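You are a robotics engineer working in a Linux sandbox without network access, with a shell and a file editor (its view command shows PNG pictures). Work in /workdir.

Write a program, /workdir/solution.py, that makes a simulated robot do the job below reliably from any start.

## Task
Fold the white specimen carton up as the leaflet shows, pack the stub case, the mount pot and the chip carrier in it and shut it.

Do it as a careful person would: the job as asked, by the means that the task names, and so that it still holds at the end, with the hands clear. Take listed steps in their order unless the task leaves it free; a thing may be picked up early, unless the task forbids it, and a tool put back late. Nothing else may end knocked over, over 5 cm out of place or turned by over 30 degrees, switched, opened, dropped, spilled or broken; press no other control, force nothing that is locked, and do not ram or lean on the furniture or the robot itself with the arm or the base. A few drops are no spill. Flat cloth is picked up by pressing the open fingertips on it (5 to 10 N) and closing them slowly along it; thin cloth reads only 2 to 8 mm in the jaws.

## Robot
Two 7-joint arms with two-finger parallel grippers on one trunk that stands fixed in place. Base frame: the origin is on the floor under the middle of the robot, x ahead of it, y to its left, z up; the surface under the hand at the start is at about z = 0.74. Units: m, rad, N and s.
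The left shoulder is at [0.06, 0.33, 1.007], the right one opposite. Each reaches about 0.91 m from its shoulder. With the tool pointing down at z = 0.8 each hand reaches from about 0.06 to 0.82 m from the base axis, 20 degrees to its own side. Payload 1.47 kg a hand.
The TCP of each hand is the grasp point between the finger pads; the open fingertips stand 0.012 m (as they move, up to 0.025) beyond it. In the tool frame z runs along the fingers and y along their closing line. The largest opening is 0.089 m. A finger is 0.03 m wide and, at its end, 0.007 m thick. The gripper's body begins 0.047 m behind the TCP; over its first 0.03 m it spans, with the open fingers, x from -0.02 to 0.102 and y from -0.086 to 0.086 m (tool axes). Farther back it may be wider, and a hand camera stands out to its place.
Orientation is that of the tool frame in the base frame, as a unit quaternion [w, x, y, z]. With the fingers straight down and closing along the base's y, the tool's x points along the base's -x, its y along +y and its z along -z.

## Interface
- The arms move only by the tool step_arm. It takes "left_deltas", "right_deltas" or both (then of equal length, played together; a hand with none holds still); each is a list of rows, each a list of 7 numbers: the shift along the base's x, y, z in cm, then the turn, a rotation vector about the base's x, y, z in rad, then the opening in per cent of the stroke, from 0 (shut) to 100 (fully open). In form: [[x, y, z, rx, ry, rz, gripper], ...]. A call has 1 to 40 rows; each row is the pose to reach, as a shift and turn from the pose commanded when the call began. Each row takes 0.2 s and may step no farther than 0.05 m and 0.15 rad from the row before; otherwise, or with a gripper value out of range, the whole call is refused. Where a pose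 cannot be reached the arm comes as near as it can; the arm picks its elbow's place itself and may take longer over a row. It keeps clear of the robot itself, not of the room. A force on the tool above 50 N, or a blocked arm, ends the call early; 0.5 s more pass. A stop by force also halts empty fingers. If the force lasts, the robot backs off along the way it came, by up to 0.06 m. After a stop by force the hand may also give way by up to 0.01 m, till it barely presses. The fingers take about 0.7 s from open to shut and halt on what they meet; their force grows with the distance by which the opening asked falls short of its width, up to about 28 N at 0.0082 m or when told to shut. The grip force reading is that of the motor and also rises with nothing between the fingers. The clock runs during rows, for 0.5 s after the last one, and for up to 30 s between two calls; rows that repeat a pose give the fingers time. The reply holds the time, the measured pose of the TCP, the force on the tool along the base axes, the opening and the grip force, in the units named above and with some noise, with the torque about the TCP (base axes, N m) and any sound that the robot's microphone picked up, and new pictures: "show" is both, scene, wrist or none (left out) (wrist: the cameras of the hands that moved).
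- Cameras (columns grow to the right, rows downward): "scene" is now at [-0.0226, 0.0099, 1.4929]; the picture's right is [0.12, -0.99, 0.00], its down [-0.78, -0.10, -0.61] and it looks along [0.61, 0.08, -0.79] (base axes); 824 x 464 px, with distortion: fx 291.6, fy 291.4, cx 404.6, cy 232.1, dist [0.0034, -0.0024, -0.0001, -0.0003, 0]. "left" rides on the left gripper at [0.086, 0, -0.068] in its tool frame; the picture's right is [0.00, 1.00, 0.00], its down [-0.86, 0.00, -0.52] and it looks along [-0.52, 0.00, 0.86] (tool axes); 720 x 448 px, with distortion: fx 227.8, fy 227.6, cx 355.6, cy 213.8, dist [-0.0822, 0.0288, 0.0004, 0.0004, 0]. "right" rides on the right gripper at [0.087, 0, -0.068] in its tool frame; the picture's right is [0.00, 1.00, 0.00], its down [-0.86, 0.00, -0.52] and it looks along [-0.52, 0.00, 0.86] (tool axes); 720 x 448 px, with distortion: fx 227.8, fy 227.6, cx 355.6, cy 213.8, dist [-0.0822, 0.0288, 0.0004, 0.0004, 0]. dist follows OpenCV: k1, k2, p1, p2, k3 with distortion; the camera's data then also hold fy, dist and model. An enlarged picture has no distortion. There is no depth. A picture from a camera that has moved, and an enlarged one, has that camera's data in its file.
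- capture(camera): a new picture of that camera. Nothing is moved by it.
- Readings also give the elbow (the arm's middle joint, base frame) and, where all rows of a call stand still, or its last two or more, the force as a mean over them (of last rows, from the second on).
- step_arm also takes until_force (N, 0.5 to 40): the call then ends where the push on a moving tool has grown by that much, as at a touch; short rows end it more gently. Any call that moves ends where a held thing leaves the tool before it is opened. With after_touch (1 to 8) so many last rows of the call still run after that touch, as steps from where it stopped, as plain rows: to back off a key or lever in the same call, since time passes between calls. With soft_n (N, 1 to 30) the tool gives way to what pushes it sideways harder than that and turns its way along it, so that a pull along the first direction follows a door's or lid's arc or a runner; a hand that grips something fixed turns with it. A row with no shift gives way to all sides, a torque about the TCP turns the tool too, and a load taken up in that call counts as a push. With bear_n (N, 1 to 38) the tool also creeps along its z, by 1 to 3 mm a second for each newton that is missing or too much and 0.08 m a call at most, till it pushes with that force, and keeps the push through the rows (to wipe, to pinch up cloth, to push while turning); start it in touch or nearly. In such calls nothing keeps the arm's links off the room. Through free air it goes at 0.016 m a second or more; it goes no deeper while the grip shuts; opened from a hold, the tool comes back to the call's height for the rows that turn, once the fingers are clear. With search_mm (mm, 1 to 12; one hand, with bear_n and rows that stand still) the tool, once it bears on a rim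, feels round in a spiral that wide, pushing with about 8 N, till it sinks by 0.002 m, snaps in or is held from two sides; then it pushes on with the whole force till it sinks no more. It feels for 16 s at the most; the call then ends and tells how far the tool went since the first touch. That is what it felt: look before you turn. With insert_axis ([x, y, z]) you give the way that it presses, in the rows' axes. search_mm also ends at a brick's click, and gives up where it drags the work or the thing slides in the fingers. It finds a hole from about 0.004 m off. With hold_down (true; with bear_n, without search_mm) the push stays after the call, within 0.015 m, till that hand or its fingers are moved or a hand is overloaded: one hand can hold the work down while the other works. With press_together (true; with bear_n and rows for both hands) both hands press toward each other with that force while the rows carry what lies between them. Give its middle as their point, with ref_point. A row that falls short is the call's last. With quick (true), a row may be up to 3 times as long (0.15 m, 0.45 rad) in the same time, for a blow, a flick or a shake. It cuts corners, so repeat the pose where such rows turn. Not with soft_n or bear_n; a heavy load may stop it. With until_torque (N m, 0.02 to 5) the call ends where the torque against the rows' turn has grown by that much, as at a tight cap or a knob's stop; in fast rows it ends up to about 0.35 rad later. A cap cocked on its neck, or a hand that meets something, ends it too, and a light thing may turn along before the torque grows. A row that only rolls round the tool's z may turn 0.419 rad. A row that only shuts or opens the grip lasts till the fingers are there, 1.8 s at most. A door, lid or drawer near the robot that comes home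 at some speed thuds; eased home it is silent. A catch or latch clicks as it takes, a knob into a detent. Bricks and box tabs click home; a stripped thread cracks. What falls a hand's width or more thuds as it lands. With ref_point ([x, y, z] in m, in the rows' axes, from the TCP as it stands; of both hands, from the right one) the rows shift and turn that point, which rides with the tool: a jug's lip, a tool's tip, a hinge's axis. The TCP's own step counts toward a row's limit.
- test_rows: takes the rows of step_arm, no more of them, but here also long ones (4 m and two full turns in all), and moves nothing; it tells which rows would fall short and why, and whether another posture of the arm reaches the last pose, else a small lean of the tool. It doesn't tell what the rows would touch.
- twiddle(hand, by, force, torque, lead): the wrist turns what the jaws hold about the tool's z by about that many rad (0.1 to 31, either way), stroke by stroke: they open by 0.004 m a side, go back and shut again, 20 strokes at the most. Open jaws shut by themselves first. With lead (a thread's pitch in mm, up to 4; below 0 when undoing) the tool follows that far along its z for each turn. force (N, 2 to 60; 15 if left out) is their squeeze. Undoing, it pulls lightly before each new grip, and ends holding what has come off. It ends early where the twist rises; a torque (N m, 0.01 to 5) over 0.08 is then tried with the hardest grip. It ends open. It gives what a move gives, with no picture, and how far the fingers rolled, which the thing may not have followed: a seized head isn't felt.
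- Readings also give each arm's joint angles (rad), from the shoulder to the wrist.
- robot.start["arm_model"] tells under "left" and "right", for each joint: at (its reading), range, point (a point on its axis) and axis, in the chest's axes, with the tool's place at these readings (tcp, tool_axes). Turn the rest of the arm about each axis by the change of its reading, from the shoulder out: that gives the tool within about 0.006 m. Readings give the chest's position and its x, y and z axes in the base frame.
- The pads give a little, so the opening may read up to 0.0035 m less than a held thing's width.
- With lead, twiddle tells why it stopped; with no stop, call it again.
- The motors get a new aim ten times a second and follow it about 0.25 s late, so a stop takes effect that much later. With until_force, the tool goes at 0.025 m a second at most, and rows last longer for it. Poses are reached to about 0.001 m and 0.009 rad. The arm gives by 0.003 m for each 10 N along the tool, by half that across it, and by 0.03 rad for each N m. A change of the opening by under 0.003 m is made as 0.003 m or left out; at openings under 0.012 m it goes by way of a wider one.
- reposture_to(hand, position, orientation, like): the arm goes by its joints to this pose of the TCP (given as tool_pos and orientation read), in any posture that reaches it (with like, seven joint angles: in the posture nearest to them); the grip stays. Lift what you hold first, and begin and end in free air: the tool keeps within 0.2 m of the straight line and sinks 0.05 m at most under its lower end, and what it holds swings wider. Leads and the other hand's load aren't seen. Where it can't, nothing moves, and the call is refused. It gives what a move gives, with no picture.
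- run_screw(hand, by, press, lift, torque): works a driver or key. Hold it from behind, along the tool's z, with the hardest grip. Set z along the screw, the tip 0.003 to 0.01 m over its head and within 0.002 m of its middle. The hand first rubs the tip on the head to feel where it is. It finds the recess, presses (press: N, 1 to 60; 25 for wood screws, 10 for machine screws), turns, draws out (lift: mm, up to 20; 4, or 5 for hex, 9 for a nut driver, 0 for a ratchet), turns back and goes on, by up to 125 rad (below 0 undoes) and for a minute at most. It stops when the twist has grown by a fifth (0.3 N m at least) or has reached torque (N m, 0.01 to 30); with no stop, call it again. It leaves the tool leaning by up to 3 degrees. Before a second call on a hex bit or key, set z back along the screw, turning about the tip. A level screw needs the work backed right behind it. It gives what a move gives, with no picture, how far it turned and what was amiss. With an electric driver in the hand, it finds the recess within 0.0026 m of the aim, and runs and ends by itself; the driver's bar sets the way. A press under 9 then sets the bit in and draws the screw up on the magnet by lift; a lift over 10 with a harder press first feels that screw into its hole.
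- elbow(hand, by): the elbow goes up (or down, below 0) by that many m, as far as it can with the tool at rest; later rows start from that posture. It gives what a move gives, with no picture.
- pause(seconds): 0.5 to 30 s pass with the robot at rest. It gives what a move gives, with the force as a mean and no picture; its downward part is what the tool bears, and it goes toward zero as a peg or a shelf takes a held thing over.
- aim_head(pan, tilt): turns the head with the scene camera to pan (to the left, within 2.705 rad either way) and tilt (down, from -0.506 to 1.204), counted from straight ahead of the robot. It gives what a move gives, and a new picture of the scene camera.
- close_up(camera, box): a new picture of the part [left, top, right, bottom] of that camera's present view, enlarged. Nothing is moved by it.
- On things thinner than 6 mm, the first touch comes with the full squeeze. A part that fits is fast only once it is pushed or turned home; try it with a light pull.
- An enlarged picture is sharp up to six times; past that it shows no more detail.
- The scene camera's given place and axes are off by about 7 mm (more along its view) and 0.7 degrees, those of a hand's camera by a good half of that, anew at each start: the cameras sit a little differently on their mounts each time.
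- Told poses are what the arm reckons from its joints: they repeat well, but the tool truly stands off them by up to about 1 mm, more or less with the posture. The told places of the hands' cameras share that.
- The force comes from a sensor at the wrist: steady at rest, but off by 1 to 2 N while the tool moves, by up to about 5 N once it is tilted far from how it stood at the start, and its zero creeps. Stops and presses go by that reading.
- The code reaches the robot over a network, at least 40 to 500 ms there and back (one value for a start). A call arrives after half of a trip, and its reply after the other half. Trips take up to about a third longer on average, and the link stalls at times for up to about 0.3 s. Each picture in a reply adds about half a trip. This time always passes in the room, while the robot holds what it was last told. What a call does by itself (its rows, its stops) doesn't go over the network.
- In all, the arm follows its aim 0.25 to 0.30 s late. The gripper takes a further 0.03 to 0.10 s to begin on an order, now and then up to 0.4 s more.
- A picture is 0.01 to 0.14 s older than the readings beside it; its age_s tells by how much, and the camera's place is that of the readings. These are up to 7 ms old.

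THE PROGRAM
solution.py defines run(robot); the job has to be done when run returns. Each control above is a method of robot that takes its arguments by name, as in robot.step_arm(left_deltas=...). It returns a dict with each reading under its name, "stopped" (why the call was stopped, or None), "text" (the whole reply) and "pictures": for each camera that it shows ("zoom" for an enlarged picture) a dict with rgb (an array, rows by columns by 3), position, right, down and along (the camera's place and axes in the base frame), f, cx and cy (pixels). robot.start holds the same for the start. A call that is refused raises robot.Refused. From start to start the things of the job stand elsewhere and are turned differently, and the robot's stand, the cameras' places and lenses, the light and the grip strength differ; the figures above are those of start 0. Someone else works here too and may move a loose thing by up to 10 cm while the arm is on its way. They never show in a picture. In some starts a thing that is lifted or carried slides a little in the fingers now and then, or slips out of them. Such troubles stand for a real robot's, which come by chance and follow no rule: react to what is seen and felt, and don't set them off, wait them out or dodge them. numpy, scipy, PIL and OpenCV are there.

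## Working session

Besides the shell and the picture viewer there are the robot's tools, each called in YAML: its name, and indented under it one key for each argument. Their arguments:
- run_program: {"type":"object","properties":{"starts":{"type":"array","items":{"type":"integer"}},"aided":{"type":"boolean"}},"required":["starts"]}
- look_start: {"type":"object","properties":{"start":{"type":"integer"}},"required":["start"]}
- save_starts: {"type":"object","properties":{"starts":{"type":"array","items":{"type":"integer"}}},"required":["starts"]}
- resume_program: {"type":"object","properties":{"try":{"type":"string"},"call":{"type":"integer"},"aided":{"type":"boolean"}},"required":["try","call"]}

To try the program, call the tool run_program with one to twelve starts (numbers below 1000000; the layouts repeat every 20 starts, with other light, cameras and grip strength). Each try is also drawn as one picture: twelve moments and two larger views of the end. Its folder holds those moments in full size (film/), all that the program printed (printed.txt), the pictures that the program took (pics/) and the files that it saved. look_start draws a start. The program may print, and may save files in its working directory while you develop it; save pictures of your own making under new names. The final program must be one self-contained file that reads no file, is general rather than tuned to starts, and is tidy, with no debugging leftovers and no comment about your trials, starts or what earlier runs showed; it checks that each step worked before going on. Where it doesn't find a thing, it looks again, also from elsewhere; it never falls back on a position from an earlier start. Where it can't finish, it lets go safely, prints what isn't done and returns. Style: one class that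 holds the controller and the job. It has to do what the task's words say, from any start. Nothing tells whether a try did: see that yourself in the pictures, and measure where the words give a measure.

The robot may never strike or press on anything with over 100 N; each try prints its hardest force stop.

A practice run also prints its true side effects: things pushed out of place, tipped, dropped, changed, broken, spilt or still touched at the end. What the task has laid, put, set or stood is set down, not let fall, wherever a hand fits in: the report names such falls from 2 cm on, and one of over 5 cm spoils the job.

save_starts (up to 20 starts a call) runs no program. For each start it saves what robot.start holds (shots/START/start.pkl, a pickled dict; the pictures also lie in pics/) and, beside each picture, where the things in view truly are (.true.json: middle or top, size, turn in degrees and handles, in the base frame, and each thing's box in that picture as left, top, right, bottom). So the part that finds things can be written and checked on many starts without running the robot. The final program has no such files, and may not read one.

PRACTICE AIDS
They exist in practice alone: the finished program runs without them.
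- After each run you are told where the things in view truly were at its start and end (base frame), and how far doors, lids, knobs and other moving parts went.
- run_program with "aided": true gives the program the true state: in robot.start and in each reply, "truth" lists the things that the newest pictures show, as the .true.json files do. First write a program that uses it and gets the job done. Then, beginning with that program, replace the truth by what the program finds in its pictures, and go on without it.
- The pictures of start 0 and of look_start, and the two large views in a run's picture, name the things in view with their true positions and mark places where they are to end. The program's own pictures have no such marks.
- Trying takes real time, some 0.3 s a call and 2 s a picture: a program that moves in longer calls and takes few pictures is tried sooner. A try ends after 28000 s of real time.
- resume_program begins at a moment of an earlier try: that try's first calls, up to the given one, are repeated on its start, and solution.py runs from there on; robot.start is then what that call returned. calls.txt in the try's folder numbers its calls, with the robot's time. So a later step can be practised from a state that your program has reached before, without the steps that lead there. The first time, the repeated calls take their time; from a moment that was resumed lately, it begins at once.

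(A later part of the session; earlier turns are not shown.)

```bash
cd /workdir; cat src/d_fold.py
```

```text
    # ------------------------------------------------------------------ single flaps

    def lift_edge(self, hand, hinge, out, length, rotation, top=50):
        """Push on a flat flap's edge and carry it up along its arc, so that it rests raised."""
        hinge, out = point(hinge), point(out)

        def beside(radius, z):
            return self.pose(hinge + out * (radius + 6) + UP * z, rotation)

        self.move(hand, [beside(length + 4, 8)])
        self.move(hand, [beside(length + 4, -2)], until_force=2)
        z = self.tip(hand)[2]
        z = z - 2.5 if z > -1.5 else -2
        self.move(hand, [beside(length + 4, z), beside(length - 2, z)], step=2.5)
        push = dict(bear_n=14, insert_axis=(-self.axes @ out).tolist())
        self.move(hand, self.stay(hand, 3), **push)
        arc = [length * (UP * s - out * (1 - c)) for s, c in zip(*sincos(np.linspace(0, top, 21)[1:]))]
        self.move(hand, [self.shifted(hand, shift) for shift in arc], **push)
        self.move(hand, [self.shifted(hand, 30 * out)], step=10)
        self.sync(hand)

    def crease(self, hand, hinge, out, length, camera, angle, lean=0):
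        """Bend a raised flap over to `angle` and let it spring back slowly."""
        hinge, out = point(hinge), point(out)

        def behind(now):
            s, c = sincos(now)
            radius = length - np.interp(now, [0.75 * angle, 0.88 * angle], [21, 13])
            tilt = np.interp(now, [70, 115], [0, lean])
            z = max(2, length * s - 19.5) if now <= 90 else 1.5 + radius * s - 1.5 * c
            along = np.linspace(0, length, 200)
            height = 1.5 + along * s - 1.5 * c - z
            gaps = along * c + 1.5 * s + np.interp(height, *FINGERS) - height * sincos(tilt)[0]
            reach = radius * c + 6 if now > 135 else gaps[height >= 0].max()
            return self.pose(hinge + out * reach + UP * z, tool(camera, tilt * out))

        way = [self.pose(hinge + out * (length + 17) + UP * z, tool(camera)) for z in (25, 2.5)]
        self.move(hand, way + [behind(now) for now in np.r_[np.arange(18, angle, 6), angle, angle]], step=10)
        self.note(' deep')
        rest = 0.55 * min(angle, 172) - 10
        self.move(hand, [behind(now) for now in np.r_[np.arange(angle, rest + 20, -6), np.arange(rest + 20, rest - 12, -2)]])
        self.note(' eased')
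        self.move(hand, [self.shifted(hand, 8 * out), self.shifted(hand, 12 * out + 60 * UP)], step=20)

    def fold_flap(self, name, hand, camera, spot, holding, angle, lean=0):
        """One hand holds the carton down at `spot` while the other folds the flap."""
        hinge, out, length = FLAPS[name]
        holder = OTHER[hand]
        self.park(hand)
        self.travel(holder, spot, holding)
        self.travel(hand, np.add(hinge, np.multiply(out, length + 10)), tool(camera))
        self.locate()
        self.hold(holder, spot, holding, 30, bias=np.multiply(out, 4))
        self.locate()
        self.lift_edge(hand, hinge, out, length, tool(camera))
        self.crease(hand, hinge, out, length, camera, angle, lean)
        self.release(holder)
        self.note(name)

    # ------------------------------------------------------------------ the tray

    def fold_sides(self):
        self.fold_flap('far side', RIGHT, BACK, (-49.5, 0), tool(FRONT, (-12, 25)), 148)
        self.fold_flap('near side', LEFT, FRONT, (49.5, 0), tool(BACK, (0, -25)), 148, 20)

    def fold_ear(self, hand, across, along, gap):
        """One finger sweeps the ear round and pinches it to its wall, which the other finger backs."""
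        rotation = tool(EASY[hand])

        def jaws(inner, y, outer, z=10):
            return self.pose([across * (inner + outer) / 2, along * y, z], rotation, outer - inner)

        self.travel(hand, (across * 127, along * 124), rotation)
        self.locate()
        sweep = [(127, 124, 127), (105, 124, 119), (85, 122, 116), (68, 113, 116),
                 (58, 100, 116), (54, 85, 116), (54, 65, 116), (58, 50, 116)]
        self.move(hand, [jaws(*row) for row in sweep], step=12)
        pinch = [(63, 47, 113), (68, 45, 110), (72, 45, 104), (76, 45, 98), (77, 45, 91)] + [(85, 45, 85)] * 4
        self.move(hand, [jaws(min(inner, 85 - gap), y, outer) for inner, y, outer in pinch])
        leave = [(72, 45, 90), (66, 45, 96), (58, 47, 102), (54, 52, 108), (50, 62, 114), (50, 80, 114),
                 (50, 96, 114)]
        self.move(hand, [jaws(min(inner, 85 - gap), y, outer) for inner, y, outer in leave]
                  + [jaws(50, 96, 114, 85)], step=12)
        self.note('ear')

    def fold_ears(self):
        for hand, along, spot, gap in ((RIGHT, -1, (0, 200), 26), (LEFT, 1, (0, -160), 8)):
            holder = OTHER[hand]
            self.park(hand)
            self.travel(holder, spot, tool(EASY[holder]), STROKE)
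            self.locate()
            self.hold(holder, spot, tool(EASY[holder]), 20, STROKE)
            for across in (1, -1):
                self.fold_ear(hand, across, along, gap)
            self.release(holder)
            self.park(holder)

    def astride(self, y, z, opening=0.0, lean=0.0, x=0.0):
        """The right hand over the front wall, with the tip of its inner finger at y and z."""
        s, c = sincos(lean)
        return self.pose([x, y - opening / 2 * c, z - opening / 2 * s + x / 12],
                         tool(FAR, (x / 3, -lean)), opening)

    def raise_front(self):
        holding = tool(FAR, (0, 25))
        self.travel(LEFT, (0, 45), holding)
        self.travel(RIGHT, (0, -194), tool(FAR))
        self.locate()
        self.hold(LEFT, (0, 45), holding, 30, bias=(0, -2))
        self.locate()
        self.lift_edge(RIGHT, (0, -130), FRONT, 53.5, tool(FAR), top=58)
        under = [(-200, 20), (-200, 2.5), (-190, 2.5), (-184, 10), (-175, 20), (-164, 28), (-154, 36),
                 (-141, 47), (-126, 58), (-106, 66, 0, 8), (-86, 68, 0, 15), (-70, 66, 0, 20), (-60, 62, 0, 20)]
        self.move(RIGHT, [self.astride(*row) for row in under], step=5.5)
        self.release(LEFT)
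        self.note('front up')

    def square_sides(self):
        """Press both back ears down with the open left hand, which pulls the sides upright."""
        rotation = tool(BACK, (0, 6))

        def on_ears(x, z):
            return self.pose([0, 77, z], rotation, min(STROKE, 2 * (x - 6)))

        self.move(LEFT, [self.pose([0, 77, 85], tool(FAR, (0, 25)))]
                  + [self.pose([0, 77, 85], tool(sincos(90 - spin), (0, 25 - 19 * spin / 90)))
                     for spin in (30, 60)] + [self.pose([0, 77, 85], rotation, STROKE)])
        self.locate()
        arc = zip(*sincos(np.r_[np.arange(72, 92.1, 2), 92, 92]))
        self.move(LEFT, [on_ears(51, 57)] + [on_ears(81.5 + 42 * c - 44.5 * s, 1 + 42 * s + 44.5 * c) for s, c in arc])
        self.note('squared')

    def roll_over(self):
        """The outer finger goes behind the front wall while the inner one folds the inner wall down."""
        self.move(RIGHT, [self.astride(*row) for row in
                          ((-53, 57, 0, 14), (-49, 50, 0, 7), (-48, 45, 0, 0), (-49, 51, 0, -6), (-50, 54, 0, -12))],
                  step=4)
        self.note('closed')
        self.move(RIGHT, [self.astride(-50, 54, opening, -12) for opening in range(6, 46, 6)])
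        self.note('opened')
        self.move(RIGHT, [self.astride(*row) for row in
                          ((-49, 53, 44, -6), (-49, 52, 44, 0), (-48, 51, 44, 6), (-48, 51, 42, 12),
                           (-48, 50, 41, 18), (-47, 50, 42, 24), (-46, 49, 44, 30))])
        self.note('tilted')
        way = []
        for angle in range(95, 151, 5):
            s, c = sincos(angle)
            lean = np.interp(angle, [95, 120, 150], [30, 25, 12])
            radius = np.interp(angle, [95, 150], [30, 33])
            y = -75.5 + radius * s - 1.5 * c
            way.append(self.astride(y, 50 + radius * c + 1.5 * s, (y + 84) / sincos(lean)[1], lean))
        self.move(RIGHT, way)
        self.note('150')

    def seat_tabs(self):
        """Pinch the inner wall against the front wall, which brings its tabs over their slots."""
        self.move(LEFT, [self.shifted(LEFT, UP * rise, opening) for rise, opening in ((5, 69), (12, 85), (50, 85))],
                  step=5)
        holding = tool(FAR, (0, 28))
        self.move(LEFT, [self.pose([0, 77 + 13 * spin / 90, 85], tool(sincos(spin), (0, 6 + 22 * spin / 90)))
                         for spin in (30, 60, 90)] + [self.pose([0, 25, 60], holding)])
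        self.hold(LEFT, (0, 25), holding, 35)
        self.locate()
        self.note('held')
        self.move(RIGHT, [self.astride(*row) for row in
                          ((-57, 15, 29, 6, 20), (-57, 12, 28, 3, 45), (-58, 7, 26, 2, 45), (-61, 6, 23, 1, 45))], step=3)
        self.note('low')
        self.move(RIGHT, [self.astride(y, z, y + 84, 0, 45) for y, z in ((-64, 7), (-67, 9), (-70, 11), (-73, 13))
                          for _ in range(3)] + [self.astride(-78.5, 11, 0, 0, 45)] * 4)
        self.note('pinch %.1f' % self.opening(RIGHT))

    def click_tabs(self):
        """While the right hand keeps its pinch, the left presses on the wall's top."""
        self.release(LEFT)
        self.move(LEFT, [self.pose([-60 * u, 60, 95], tool(sincos(90 + 90 * u), (-10 * u, 28 - 13 * u)))
                         for u in (0, 0.3, 0.6, 1)])
        self.note('turned')
        rotation = tool(FRONT, (-10, 15))
        y = self.tip(RIGHT)[1]
        self.move(LEFT, [self.pose([-60, y, 85], rotation)])
        self.hold(LEFT, (-60, y), rotation, (12, 26), z=54)
        self.note('press %d' % self.clicks)
        for _ in range(4):
            self.move(RIGHT, [self.shifted(RIGHT, opening=13)] * 3)
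            self.note('loose %.1f' % self.opening(RIGHT))
            if self.clicks:
                break
            self.move(RIGHT, [self.shifted(RIGHT, opening=0)] * 5)
            self.note('gap %.1f %d' % (self.opening(RIGHT), self.reply['right_finger_force']))
        self.move(RIGHT, [self.shifted(RIGHT, opening=22)] * 3)
        self.note('free')
        self.release(LEFT, 20)
        self.move(LEFT, [self.pose([-60, 100, 120], rotation)])
        self.move(RIGHT, [self.astride(-58, z, 40, 0, 45) for z in (15, 90)], step=15)
        self.note('clicked %d' % self.clicks)
        if not self.clicks:
            raise Failed('the tabs did not click')

    def fold_front(self):
        self.raise_front()
        self.square_sides()
        self.roll_over()
        self.seat_tabs()
        self.click_tabs()

    # ------------------------------------------------------------------ the lid

    def fold_lid_flaps(self):
        """The wings rest square, to drop in by themselves; the flap stays springy, to hold the lid."""
        self.fold_flap('far wing', LEFT, FRONT, (-66, 220), tool(BACK, (-15, -20)), 182)
        self.fold_flap('near wing', RIGHT, BACK, (55, 220), tool(FRONT, (0, 25)), 182, 25)
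        self.fold_flap('flap', LEFT, FAR, (0, 142), tool(FAR, (0, -8)), 148, 25)

    def on_lid(self, wall, lid, radius, lean):
        """The shut left fingers touching the lid's outside, `radius` from its hinge."""
        s, c = sincos(wall + lid)
        along, normal = np.array([c, s]), np.array([s, -c])
        heights = np.r_[0, np.arange(9, 120.0)]
        s, c = sincos(lean)
        side = np.outer(heights, [s, c]) + np.outer(np.interp(heights, *FINGERS), [-c, s])
        beside = (radius + side @ along <= 154.5) | (heights == 0)
        s, c = sincos(wall)
        tip = [81.7 + 48.3 * c, 1.5 + 48.3 * s] + radius * along + (1.5 - (side @ normal)[beside].min()) * normal
        return self.pose([0, *tip], tool(FAR, (0, lean)))

    def raise_lid(self):
        """Crease the back wall by lifting the lid by its flap, then get under the lid and push it over."""
        lean = 90 - self.angles['flap']
        rotation, holding = tool(FAR, (0, lean)), tool(FAR, (0, -48))
        grip = np.array([0, 283, 1.5]) - 13 * rotation[:, 2]
        above = grip - 90 * rotation[:, 2]
        self.travel(LEFT, above, rotation, 36, above[2])
        self.travel(RIGHT, (0, -76), holding)
        self.locate()
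        self.hold(RIGHT, (0, -76), holding, 20, z=55)
        self.locate()
        self.move(LEFT, [self.pose(grip - 6 * rotation[:, 2], rotation, 36)]
                  + [self.pose(grip, rotation, opening) for opening in (24, 12, 6, 0, 0, 0)])
        hinge = np.array([0, 81.7, 1.5])

        def swung(angle, pull, back=0, opening=0):
            swing = turn([1, 0, 0], angle)
            position, facing, _ = self.pose(hinge + swing @ (grip - hinge + [0, pull, 0]), swing @ rotation)
            return position - back * facing[:, 2], facing, opening

        self.move(LEFT, [swung(angle, 3) for angle in range(0, 61, 3)]
                  + [swung(angle, (angle - 18) / 20) for angle in range(57, 17, -3)])
        self.move(LEFT, [swung(18, 0, 0, 12), swung(18, 0, 0, 22), swung(18, 0, 0, 36), swung(18, 0, 50, 36)], step=15)
        self.note('lid raised')
        round_flap = [(320, 130, 15), (330, 100, 30), (325, 40, 45)]
        self.move(LEFT, [self.pose([0, y, z], tool(FAR, (0, lean))) for y, z, lean in round_flap])
        under = [self.pose([0, y, 7], tool(FAR, (0, 45))) for y in (305, 270)]
        arc = [(12, 0, 135, 45), (20, 0, 135, 45), (27, 3, 135, 45), (35, 8, 135, 45), (44, 14, 130, 45),
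               (52, 22, 120, 45), (60, 28, 95, 42), (70, 28, 60, 37), (80, 25, 30, 30), (88, 22, 15, 25)]
        self.move(LEFT, under + [self.on_lid(*row) for row in arc], step=11)
        self.note('back up')
        over = [(90, 40, 25, 20), (90, 48, 45, 20), (90, 55, 72, 20), (90, 64, 70, 20), (90, 70, 69, 20)]
        self.move(LEFT, [self.on_lid(*row) for row in over], step=5)
        self.note('lid 70')

    def tuck_lid(self):
        """The finger on the front wall rolls upright and so guides the flap in behind that wall."""
        edge = self.to_world([0, -80, 51])
        position, rotation, _ = self.aim[RIGHT]
        rolls = [turn(self.axes[:, 0], -angle) for angle in np.r_[np.linspace(2, 31, 15), 31]]
        self.move(RIGHT, [(edge + roll @ (position - edge), roll @ rotation, 0) for roll in rolls],
                  bear_n=14, hold_down=True, insert_axis=[0, 0, -1])
        self.note('rolled')
        self.move(LEFT, [self.on_lid(90, lid, 68, 20) for lid in (75, 80, 84)], step=3)
        self.note('lid 84')
        self.pressing.pop(RIGHT)
        self.move(RIGHT, [self.shifted(RIGHT, shift) for shift in ((0, -2, 12), (0, -15, 20), (0, -90, 50))], step=8)
        self.move(LEFT, [self.on_lid(90, lid, 66, 20) for lid in (86, 87, 88, 89, 90, 90)])
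        self.note('lid 90')
        self.move(LEFT, [self.shifted(LEFT, 6 * UP), self.shifted(LEFT, 40 * UP)], step=4)
```

```bash
cd /workdir; cat src/dev0.py src/x0.py src/x1.py src/x3.py; cat dev/lg.sh; cat dev/off.py
```

```text
import pickle, time
NAMES={'left side':'near side','right side':'far side','left front ear':'near front ear','right front ear':'far front ear','left back ear':'near back ear','right back ear':'far back ear','front wall':'front','wall top':'top','inner wall':'inner','back wall':'back','lid':'lid','lid flap':'flap','left lid wing':'near wing','right lid wing':'far wing'}
SH={'near side':'ns','far side':'fs','near front ear':'nfe','far front ear':'ffe','near back ear':'nbe','far back ear':'fbe','front':'fw','top':'wt','inner':'iw','back':'bw','lid':'lid','flap':'lf','near wing':'nw','far wing':'fwg'}
class Dev(CartonJob):
    def __init__(s,robot):
        s.T={}; s.fresh=set(); s.ncall=0; s.logf=open('log.txt','w'); s.nrec=0; s.t0=time.time(); s.shots=[]
        s.eat(robot.start); CartonJob.__init__(s,robot)
    def eat(s,r):
        if r.get('truth'):
            s.fresh=set()
            for t in r['truth']:
                n=t['name'].replace('white specimen carton ',''); n=NAMES.get(n,n); s.T[n]=t; s.fresh.add(n)
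    def call(s,control,**a):
        s.ncall+=1; r=CartonJob.call(s,control,**a); s.eat(r)
        if r.get('stopped') and 'changed by as much' not in r['stopped']: s.log('  !stop',r['stopped'][:110])
        for l in r['text'].split('\n'):
            if 'heard' in l or 'out of reach' in l or 'other arm' in l: s.log('  !',l[:160])
        return r
    def log(s,*a): print(*a,file=s.logf,flush=True)
    def true_pose(s):
        if 'white specimen carton' not in s.T: return None
        c=s.T['white specimen carton']; yaw=np.radians(c['yaw'])
        K={'front':(0,-81.7),'back':(0,81.7),'near side':(-81.5,0),'far side':(81.5,0)}
        if abs(s.T.get('back',{}).get('now',9))<0.5 and abs(s.T['lid']['now'])<0.5: K['lid']=(0,130); K['flap']=(0,283)
        A=[(0,0)];Q=[c['centre'][:2]]
        for n,k in K.items():
            if n in s.fresh: A.append(k);Q.append(s.T[n]['pivot'][:2])
        A=np.array(A,float);Q=1000*np.array(Q)
        if len(A)>2:
            a=A-A.mean(0);q=Q-Q.mean(0); y2=np.arctan2((a[:,0]*q[:,1]-a[:,1]*q[:,0]).sum(),(a*q).sum())
            yaw=np.clip(y2,yaw-0.0087,yaw+0.0087)
        yaw=np.degrees(yaw); return np.r_[Q.mean(0)-turn(UP,yaw)[:2,:2]@A.mean(0),yaw]
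    def true_angles(s): return {n:s.T[n]['now'] for n in SH if n in s.T}
    def note(s,tag):
        p=s.true_pose(); o='%-11s c%d t%.0f'%(tag,s.ncall,s.reply['time'])
        for h in(LEFT,RIGHT): o+=' %s%s F%s w%.0f'%(h[0].upper(),np.round(s.tip(h)).astype(int).tolist(),np.round(s.force(h)).astype(int).tolist(),s.opening(h))
        if p is not None:
            o+=' | %.0f,%.0f,%.1f t%s '%(*s.to_carton([p[0],p[1],740])[:2],p[2]-s.yaw,s.T['white specimen carton'].get('tilt'))
            o+=' '.join('%s%s%.0f'%(SH[n],'=' if n in s.fresh else '~',v) for n,v in s.true_angles().items() if abs(v)>1)
        s.log(o.replace(', ',','))
    def record(s,pics,tag=''):
        s.nrec+=1
        P={k:{a:(b if a!='rgb' else cv2.imencode('.png',b)[1]) for a,b in v.items()} for k,v in pics.items()}
        pickle.dump(dict(pics=P,pose=s.true_pose(),angles=s.true_angles(),fresh=set(s.fresh),truth=dict(s.T),tag=tag,est=(s.origin.copy(),s.yaw,dict(s.angles)),mounts=dict(s.mounts),reply={k:v for k,v in s.reply.items() if k not in('pictures','truth')},ncall=s.ncall),open('rec%03d.pkl'%s.nrec,'wb'))
class X(Dev):
    def locate(s,tag='',cams=(LEFT,RIGHT)):
        pics={c:s.call('capture',camera=c)['pictures'][c] for c in cams}
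        p=s.true_pose(); s.origin[:2]=p[:2]; s.yaw=p[2]; s.angles.update(s.true_angles()); s.record(pics,tag)
    def drag(s,x,y,yaw):
        spots={LEFT:(0,240),RIGHT:(0,-160)}; R=tool(FAR)
        for h in spots: s.travel(h,spots[h],R)
        s.locate('drag')
        for h in spots:
            s.move(h,[s.pose(point(spots[h],12),R)]); s.move(h,[s.pose(point(spots[h],-5),R)],until_force=2); s.note('touch')
        push=dict(bear_n=18,insert_axis=[0,0,-1])
        s.move_both({h:s.stay(h,5) for h in spots},**push); s.note('pressed')
        tips={h:s.tip(h) for h in spots}; a=np.r_[s.origin[:2],s.yaw]; b=np.array([x,y,yaw]); ways={h:[] for h in spots}
        for u in np.r_[np.linspace(0,1,25)[1:],1]:
            c=a+u*(b-a); s.origin[:2]=c[:2]; s.yaw=c[2]
            for h in spots: ways[h].append(s.pose(tips[h],R))
        s.move_both(ways,**push); s.note('dragged')
        s.move_both({h:[s.shifted(h,15*UP),s.shifted(h,100*UP)] for h in spots},step=10); s.note('up')
        s.locate('dragged')
class X(Dev):
    def locate(s,tag='',cams=(LEFT,RIGHT)):
        pics={c:s.call('capture',camera=c)['pictures'][c] for c in cams}
        p=s.true_pose(); s.origin[:2]=p[:2]; s.yaw=p[2]; s.angles.update(s.true_angles()); s.record(pics,tag)
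    def drag(s,x,y,yaw):
        spots={LEFT:(0,240),RIGHT:(0,-160)}; R=tool(FAR)
        for h in spots: s.travel(h,spots[h],R)
        s.locate('drag')
        for h in spots:
            s.move(h,[s.pose(point(spots[h],12),R)]); s.move(h,[s.pose(point(spots[h],-5),R)],until_force=2); s.note('touch')
        push=dict(bear_n=18,insert_axis=[0,0,-1])
        s.move_both({h:s.stay(h,5) for h in spots},**push); s.note('pressed')
        tips={h:s.tip(h) for h in spots}; a=np.r_[s.origin[:2],s.yaw]; b=np.array([x,y,yaw]); ways={h:[] for h in spots}
        for u in np.r_[np.linspace(0,1,25)[1:],1]:
            c=a+u*(b-a); s.origin[:2]=c[:2]; s.yaw=c[2]
            for h in spots: ways[h].append(s.pose(tips[h],R))
        s.move_both(ways,**push); s.note('dragged')
        s.move_both({h:[s.shifted(h,15*UP),s.shifted(h,100*UP)] for h in spots},step=10); s.note('up')
        s.locate('dragged')
GOAL={13:(520,-150),3:(490,-130),7:(400,-40),8:(365,-150),14:(520,-50),1:(420,-40)}
def run(robot):
    s=X(robot)
    try:
        p=s.true_pose(); s.origin[:2]=p[:2]; s.yaw=p[2]
        n=min(((.518,-.119,3),(.402,.092,7),(.347,-.154,8),(.603,-.215,13),(.551,.079,14),(.428,.057,1)),key=lambda e:np.hypot(e[0]*1000-p[0],e[1]*1000-p[1]))[2]
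        s.park(); s.call('aim_head',pan=0,tilt=0.95); s.locate('survey',('scene',))
        s.drag(*GOAL[n],0)
        if abs(s.yaw)>4: s.drag(*GOAL[n],0)
        for cam in(FAR,FRONT,BACK):
            s.travel(LEFT,(0,230),tool(cam),z=120); s.travel(RIGHT,(0,-100),tool(cam),z=120); s.locate('cal',(LEFT,RIGHT,'scene') if cam==FAR else (LEFT,RIGHT))
        s.fold_sides(); s.fold_ears(); s.fold_front(); s.fold_lid_flaps(); s.park(); s.locate('parked',('scene',)); s.raise_lid(); s.tuck_lid(); s.park(); s.locate('end',('scene',)); s.note('end')
    except Exception as e:
        import traceback; s.note('EXC'); s.log(traceback.format_exc()[-700:])
    s.log('real',time.time()-s.t0)

def run(robot):
    s=X(robot)
    try:
        s.locate('',('scene',LEFT,RIGHT)); s.aim[RIGHT]=(*s.aim[RIGHT][:2],0); s.aim[LEFT]=(*s.aim[LEFT][:2],0); s.note('start')
        s.square_sides(); s.roll_over(); s.seat_tabs(); s.click_tabs()
    except Exception as e:
        import traceback; s.note('EXC'); s.log(traceback.format_exc()[-200:])
#!/bin/bash
# lg.sh run [drop-regex]
for f in /workdir/runs/$1*/log.txt; do echo "== $f"; sed -E "s/ (${2:-zzz})[=~]-?[0-9]+//g; s/; the commanded pose.*//" $f | cut -c1-200; done
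import sys,subprocess,pickle,numpy as np,cv2,time
from rec import *
src=''
h=open('/workdir/src/a_head.py').read(); i=h.index('def turn(')
src=h[:i]+open('/workdir/src/a_model.py').read()+h[i:]
import os
for f in('b_ctrl.py','c_see.py','d_fold.py','e_pack.py','f_job.py'):
    if os.path.exists('/workdir/src/'+f): src+=open('/workdir/src/'+f).read()
exec(compile(src,'sol','exec'))
class Rb: start=pickle.load(open('/workdir/shots/0/start.pkl','rb'))
class Off(CartonJob):
    def __init__(s): CartonJob.__init__(s,Rb)
    def call(s,c,camera): return {'pictures':{camera:s.pics[camera]}}
    def note(s,*a): pass
    def views(s,r,cams=None):
        s.pics=r['pics']; return [s.look(c) for c in r['pics'] if not cams or c in cams]
    def err(s,p): return np.r_[(s.origin[:2]-p[:2])@s.axes[:2,:2],s.yaw-p[2]]
    def draw(s,v,k=2,reach=3):
        im=cv2.resize(v['rgb'].astype(np.uint8),None,fx=k,fy=k,interpolation=cv2.INTER_CUBIC); idx,t,n,ex=s.edges(v,reach); px=s.project(v,s.outline(v)[0])
        for j,p in enumerate(px):
            if ex[j] or j in idx: cv2.circle(im,tuple(np.round((p+.5)*k-.5).astype(int).tolist()),1,(0,255,0) if j in idx else (255,0,0),-1)
        return im
np.set_printoptions(precision=2,suppress=True,linewidth=200)
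if __name__=='__main__':
    for n,P in PANELS.items():
        o=np.array(P[3]); print(n,np.sign((o[:,0]*np.roll(o[:,1],-1)-o[:,1]*np.roll(o[:,0],-1)).sum()),end='; ')
```

```bash
cd /workdir; cat dev/rec.py dev/t1.py dev/t3.py dev/t5.py dev/mont.py; ls runs | tail -12
```

```text
import pickle,glob,cv2,numpy as np
def load(f):
    r=pickle.load(open(f,'rb'))
    for p in r['pics'].values(): p['rgb']=cv2.imdecode(p['rgb'],1)
    return r
def recs(run): return [load(f) for f in sorted(glob.glob('/workdir/runs/%s/rec*.pkl'%run))]
def sheet(ims,cols,w,out='/tmp/m.png'):
    h=int(w*448/720); rows=(len(ims)+cols-1)//cols; W=np.zeros((rows*h,cols*w,3),np.uint8)
    for i,(t,im) in enumerate(ims):
        im=cv2.resize(im,(w,h),interpolation=cv2.INTER_AREA); cv2.putText(im,t,(3,14),0,0.45,(255,255,0),1); W[i//cols*h:(i//cols+1)*h,i%cols*w:(i%cols+1)*w]=im
    cv2.imwrite(out,W[...,::-1])
from off import *
for run in('044_start1','044_start3','044_start7','044_start8','044_start13','044_start14'):
    R=recs(run); s=Off(); s.origin[:2]=450,-50
    v=s.views(R[0]); t=time.time(); s.search(v[0]); e0=s.err(R[0]['pose']); t1=time.time()-t; q=s.fit(v,(6,3,2)); print(run,'search',e0,'fit',s.err(R[0]['pose']),'q%.2f t%.1f'%(q,t1))
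    cal=[r for r in R if r['tag']=='cal']; V=sum((s.views(r) for r in cal),[]); p=cal[0]['pose']
    s.origin[:2]=p[:2]+[4,-4]; s.yaw=p[2]+1; t=time.time(); q=s.fit(V,(12,6,3,2,2),cameras=('left','right','scene'))
    print('   cal',s.err(p),'q%.2f t%.1f'%(q,time.time()-t),'rms',np.array([np.sqrt(np.mean(np.clip(e,-1.5,1.5)**2)) for e in s.debug[1]]),s.mounts['left'],s.mounts['right'])
    if run=='044_start1': sheet([('',s.draw(V[i])) for i in(0,1,5,6)],2,1000)
from off import *
rng=np.random.default_rng(0); ims=[]
for run in sys.argv[1:]:
    R=recs(run); s=Off(); cal=[r for r in R if r['tag']=='cal']; V=sum((s.views(r) for r in cal),[]); p=cal[0]['pose']
    s.origin[:2]=p[:2]+[4,-4]; s.yaw=p[2]+1; q=s.fit(V,(12,6,3,2,2),cameras=('left','right','scene'))
    print(run,'cal',s.err(p),'q%.2f'%q,np.array([np.sqrt(np.mean(np.clip(e,-1.5,1.5)**2)) for e in s.debug[1]]))
    for i,r in enumerate(R):
        if i<len(R) and r['tag'] in('','parked','end'):
            V=s.views(r); p=r['pose']; s.origin[:2]=p[:2]+rng.normal(0,2,2); s.yaw=p[2]+rng.normal(0,.5); A=r['angles']; s.angles.update(A)
            s.loose={n for n in A if abs(A[n])>5}
            if A['inner']>85 and A['top']>80: s.loose-={'inner','top','front','far side','near side','far front ear','near front ear'}
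            for n in s.loose: s.angles[n]+=rng.normal(0,4)
            t=time.time(); q=s.fit(V); 
            print(i,s.err(p),'q%.2f n%s t%.1f'%(q,[(len(m[0]),int(m[3].sum())) for m in s.debug[0]],time.time()-t),' '.join('%s:%.0f'%(''.join(w[0] for w in n.split()),s.angles[n]-A[n]) for n in sorted(s.loose) if abs(s.angles[n]-A[n])>2))
            if i in(16,20,26,28): ims+=[(str(i),s.draw(v)) for v in V]
sheet(ims[:8],2,900)
from off import *
ims=[]
for run in('044_start1','044_start3','044_start7','044_start8','044_start13','044_start14'):
    R=recs(run); s=Off(); cal=[r for r in R if r['tag']=='cal']; V=sum((s.views(r) for r in cal),[]); p=cal[0]['pose']
    s.origin[:2]=p[:2]; s.yaw=p[2]; q=s.fit(V,(12,6,3,2,2),cameras=('left','right','scene')); print(run,s.err(p),'%.2f'%q)
    v=s.views(R[0])[0]; s.origin[:2]=R[0]['pose'][:2]; s.yaw=R[0]['pose'][2]; s.fit([v],(3,2)); s.map_table(v)
    im=s.top_view(v,v['rgb'],*MAP).astype(np.uint8); im[abs(s.support)<5]=(255,0,0); im[s.room==0]=(255,0,255); ims.append((run,im[60:290][::-1,::-1].copy()))
    for i,c in((0,'scene'),(6,'right'),(8,'right'),(11,'right')):
        if c not in R[i]['pics']: continue
        v=s.views(R[i],(c,))[0]; o=''
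        for n in ITEMS:
            T=R[i]['truth'][n]; t=1000*np.array(T['centre']); f=s.find_item(v,n,None if c=='scene' else t); m=180 if n[0]=='s' else 90
            D=sorted(s.debug,key=lambda e:e[1])
            o+=' | '+(str(np.r_[f[:2]-t[:2],0 if n[0]=='m' else (f[2]-T['yaw']+m/2)%m-m/2].round(1)) if f is not None else 'None')+(' r%.1f m%.1f'%(D[0][1],D[0][0][3]) if D else '')+''.join(' alt%.1f'%d[1] for d in D[4:5] if np.hypot(*(d[0]-D[0][0])[:2])>20)
        print('  ',i,c,o)
sheet(ims,3,600); print([R[0]['truth'][n] for n in ITEMS])
import sys,glob
from PIL import Image,ImageDraw
def mont(fs,out,cols=2,w=800):
    ims=[Image.open(f).convert('RGB') for f in fs]
    h=int(w*0.58)
    rows=(len(ims)+cols-1)//cols
    W=Image.new('RGB',(cols*w,rows*h))
    for i,(f,im) in enumerate(zip(fs,ims)):
        k=min(w/im.width,h/im.height); im=im.resize((int(im.width*k),int(im.height*k)),Image.LANCZOS)
        ImageDraw.Draw(im).text((4,4),'/'.join(f.split('/')[-3::2]),fill=(255,255,0))
        W.paste(im,((i%cols)*w,(i//cols)*h))
    W.save(out)
if __name__=='__main__':
    cols=int(sys.argv[1]); w=int(sys.argv[2]); mont(sys.argv[3:],'/tmp/m.png',cols,w)
044_start1
044_start13
044_start14
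044_start3
044_start7
044_start8
045_start0
046_start0
047_start13
048_start13
049_start13
050_start13
```

View /workdir/start0/pics/000_scene.png

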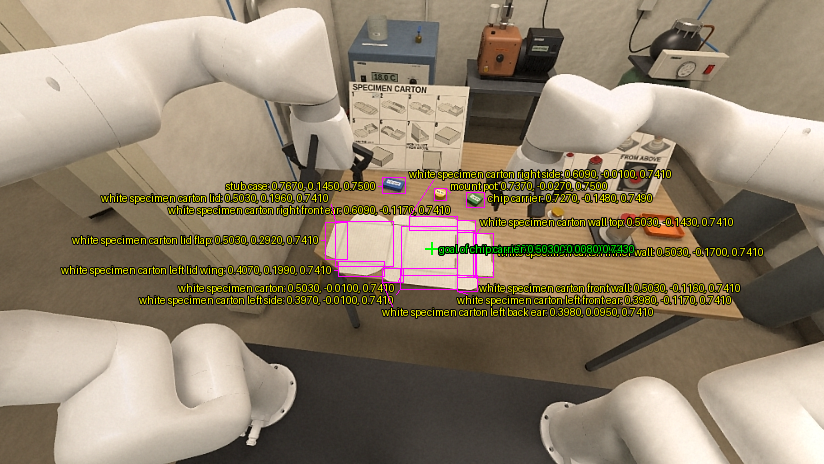

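```bash
cd /workdir/dev; python3 t1.py 2>&1 | cut -c1-220; python3 t5.py 2>&1 | cut -c1-200 | head -40
```

```text
044_start1 search [-16.42   9.65  -1.42] fit [-11.43  11.96  -0.05] q0.66 t0.7
   cal [ 0.31  0.87 -0.08] q0.93 t0.9 rms [0.35 0.29 0.16 0.22 0.18 0.22 0.27] [-1.31 -2.36  1.77  0.44 -0.5  -0.01] [ 1.43  6.28  4.22  0.33  0.21 -0.01]
044_start3 search [-0.21 -7.6   0.02] fit [ 0.22 -4.16  0.72] q0.83 t0.7
   cal [-0.63  0.53 -0.09] q0.94 t1.2 rms [0.23 0.36 0.18 0.19 0.21 0.21 0.18] [-1.02 -0.11  1.4   0.39 -0.29  0.24] [ 2.03 -1.48  1.   -0.5  -0.28  0.13]
044_start7 search [-2.73 -4.96  0.33] fit [-0.73 -3.68  0.98] q0.74 t0.6
   cal [0.14 0.52 0.19] q0.91 t0.9 rms [0.27 0.34 0.19 0.18 0.17 0.22 0.25] [ 1.82 -1.89  4.79 -0.03 -0.01  0.47] [ 1.38  3.41 -1.35 -0.35 -0.44  0.4 ]
044_start8 search [-0.62 12.75 -0.5 ] fit [-0.81 12.38  0.26] q0.98 t0.6
   cal [-0.74  0.4   0.1 ] q0.90 t0.9 rms [0.39 0.37 0.2  0.18 0.48 0.2  0.4 ] [ 0.92  0.07 -1.06 -0.02 -0.36  0.52] [ 0.31  4.53 -6.33  0.29 -0.28  0.19]
044_start13 search [-4.45  2.97 -0.87] fit [-3.06  3.06  0.55] q0.79 t0.6
   cal [ 0.02  0.88 -0.03] q0.94 t0.9 rms [0.36 0.36 0.11 0.21 0.2  0.21 0.23] [-3.08 -0.91 -1.21  0.15  0.21 -0.14] [-4.31 -0.98  3.75 -0.08  0.4   0.12]
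044_start14 search [-6.95 -7.67 -0.49] fit [-5.33 -8.41  0.14] q0.94 t0.6
   cal [0.07 0.55 0.02] q0.94 t1.2 rms [0.32 0.36 0.14 0.16 0.2  0.18 0.2 ] [-0.07  2.41  1.73  0.32  0.24  0.21] [ 0.18 -0.53  5.66  0.4   0.22 -0.76]
044_start1 [ 0.31  0.87 -0.08] 0.93
   0 scene  | [ 2.2  0.5 -0.6] r1.3 m-3.3 alt20.3 | [-1.9 -0.1  0. ] r2.2 m-1.8 alt2.8 | [ 1.4 -0.6  2.7] r1.4 m-3.3
   6 right  | None | None | [ 1.6 -1.7 -2.4] r1.3 m-2.5
   8 right  | None r5.8 m-5.6 | [1.4 0.1 0. ] r0.6 m-1.1 | [ 2.4 -1.5  0. ] r0.8 m-1.9
   11 right  | None | None | [2.2 0.1 1. ] r0.6 m-1.4
044_start3 [-0.63  0.53 -0.09] 0.94
   0 scene  | [ 1.2 -0.3  0.8] r1.6 m-3.5 alt14.9 | [-1.8 -1.7  0. ] r1.8 m-1.6 alt2.5 | [ 2.3 -0.8 -2.9] r1.2 m-3.0
   6 right  | None r6.6 m-7.8 | [-1.1 -0.5  0. ] r1.4 m-1.2 | [1.1 0.4 2.9] r1.2 m-2.7
   8 right  | None | None r3.2 m-2.3 | [ 1.1 -0.6 -1.2] r0.7 m-1.5
   11 right  | None | None r5.0 m-4.9 | None r7.4 m-5.6
044_start7 [0.13 0.52 0.19] 0.91
   0 scene  | [ 1.   0.9 -1.2] r1.8 m-4.2 alt25.7 | [-105.1 -423.6    0. ] r2.3 m-5.2 alt5.2 | [1.8 0.2 0. ] r1.4 m-3.5
   6 right  | [0.7 1.7 2.8] r2.2 m-3.7 | [0.3 0.9 0. ] r1.1 m-1.3 | [ 1.9  1.2 -0.6] r0.8 m-2.1
   8 right  | None | [1.4 1.  0. ] r0.5 m-0.9 | None r4.9 m-6.6
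   11 right  | None | None r7.6 m-9.7 | None r7.0 m-8.3
044_start8 [-0.74  0.41  0.1 ] 0.90
   0 scene  | [ 1.8 -0.7  0.4] r1.2 m-3.1 alt6.8 | [-3.3  1.2  0. ] r2.5 m-2.4 | [ 1.6 -1.5  0.3] r1.3 m-3.9
   6 right  | None | None | [ 0.6 -2.6 -0.5] r0.9 m-1.6
   8 right  | None | [0.2 0.3 0. ] r0.8 m-0.7 | [ 1.5 -1.3  0.7] r1.0 m-1.9
   11 right  | None | None | None r5.1 m-6.5
044_start13 [ 0.02  0.87 -0.03] 0.94
   0 scene  | [ 4.6 -0.1  0.7] r1.5 m-2.6 alt13.1 | [-0.3  0.9  0. ] r1.9 m-1.0 alt3.2 | [ 2.4  0.4 -0.2] r1.4 m-2.5
   6 right  | None r8.4 m-11.6 | None | None
   8 right  | [2.6 1.7 0.6] r1.0 m-1.7 | None | None
   11 right  | None | None | None
044_start14 [0.08 0.55 0.02] 0.94
   0 scene  | [ 2.2 -0.1  0.7] r1.8 m-4.1 alt9.3 | [ -21.7 -613.9    0. ] r3.1 m-6.1 alt3.9 | [ 1.3 -0.6  7.2] r1.7 m-2.9
   6 right  | None r7.3 m-10.0 | None | None
   8 right  | [2.5 1.7 0.9] r0.7 m-1.8 | None | None r5.8 m-7.0
   11 right  | None | None | [ 0.4 -1.   0. ] r1.0 m-1.7
[{'name': 'stub case', 'centre': [0.76, 0.095, 0.75], 'size': [0.072, 0.044, 0.02], 'yaw': 41.0, 'tilt': 0, 'foot_top_z': [0.74, 0.76]}, {'name': 'mount pot', 'centre': [0.724, 0.186, 0.75], 'size': [
```

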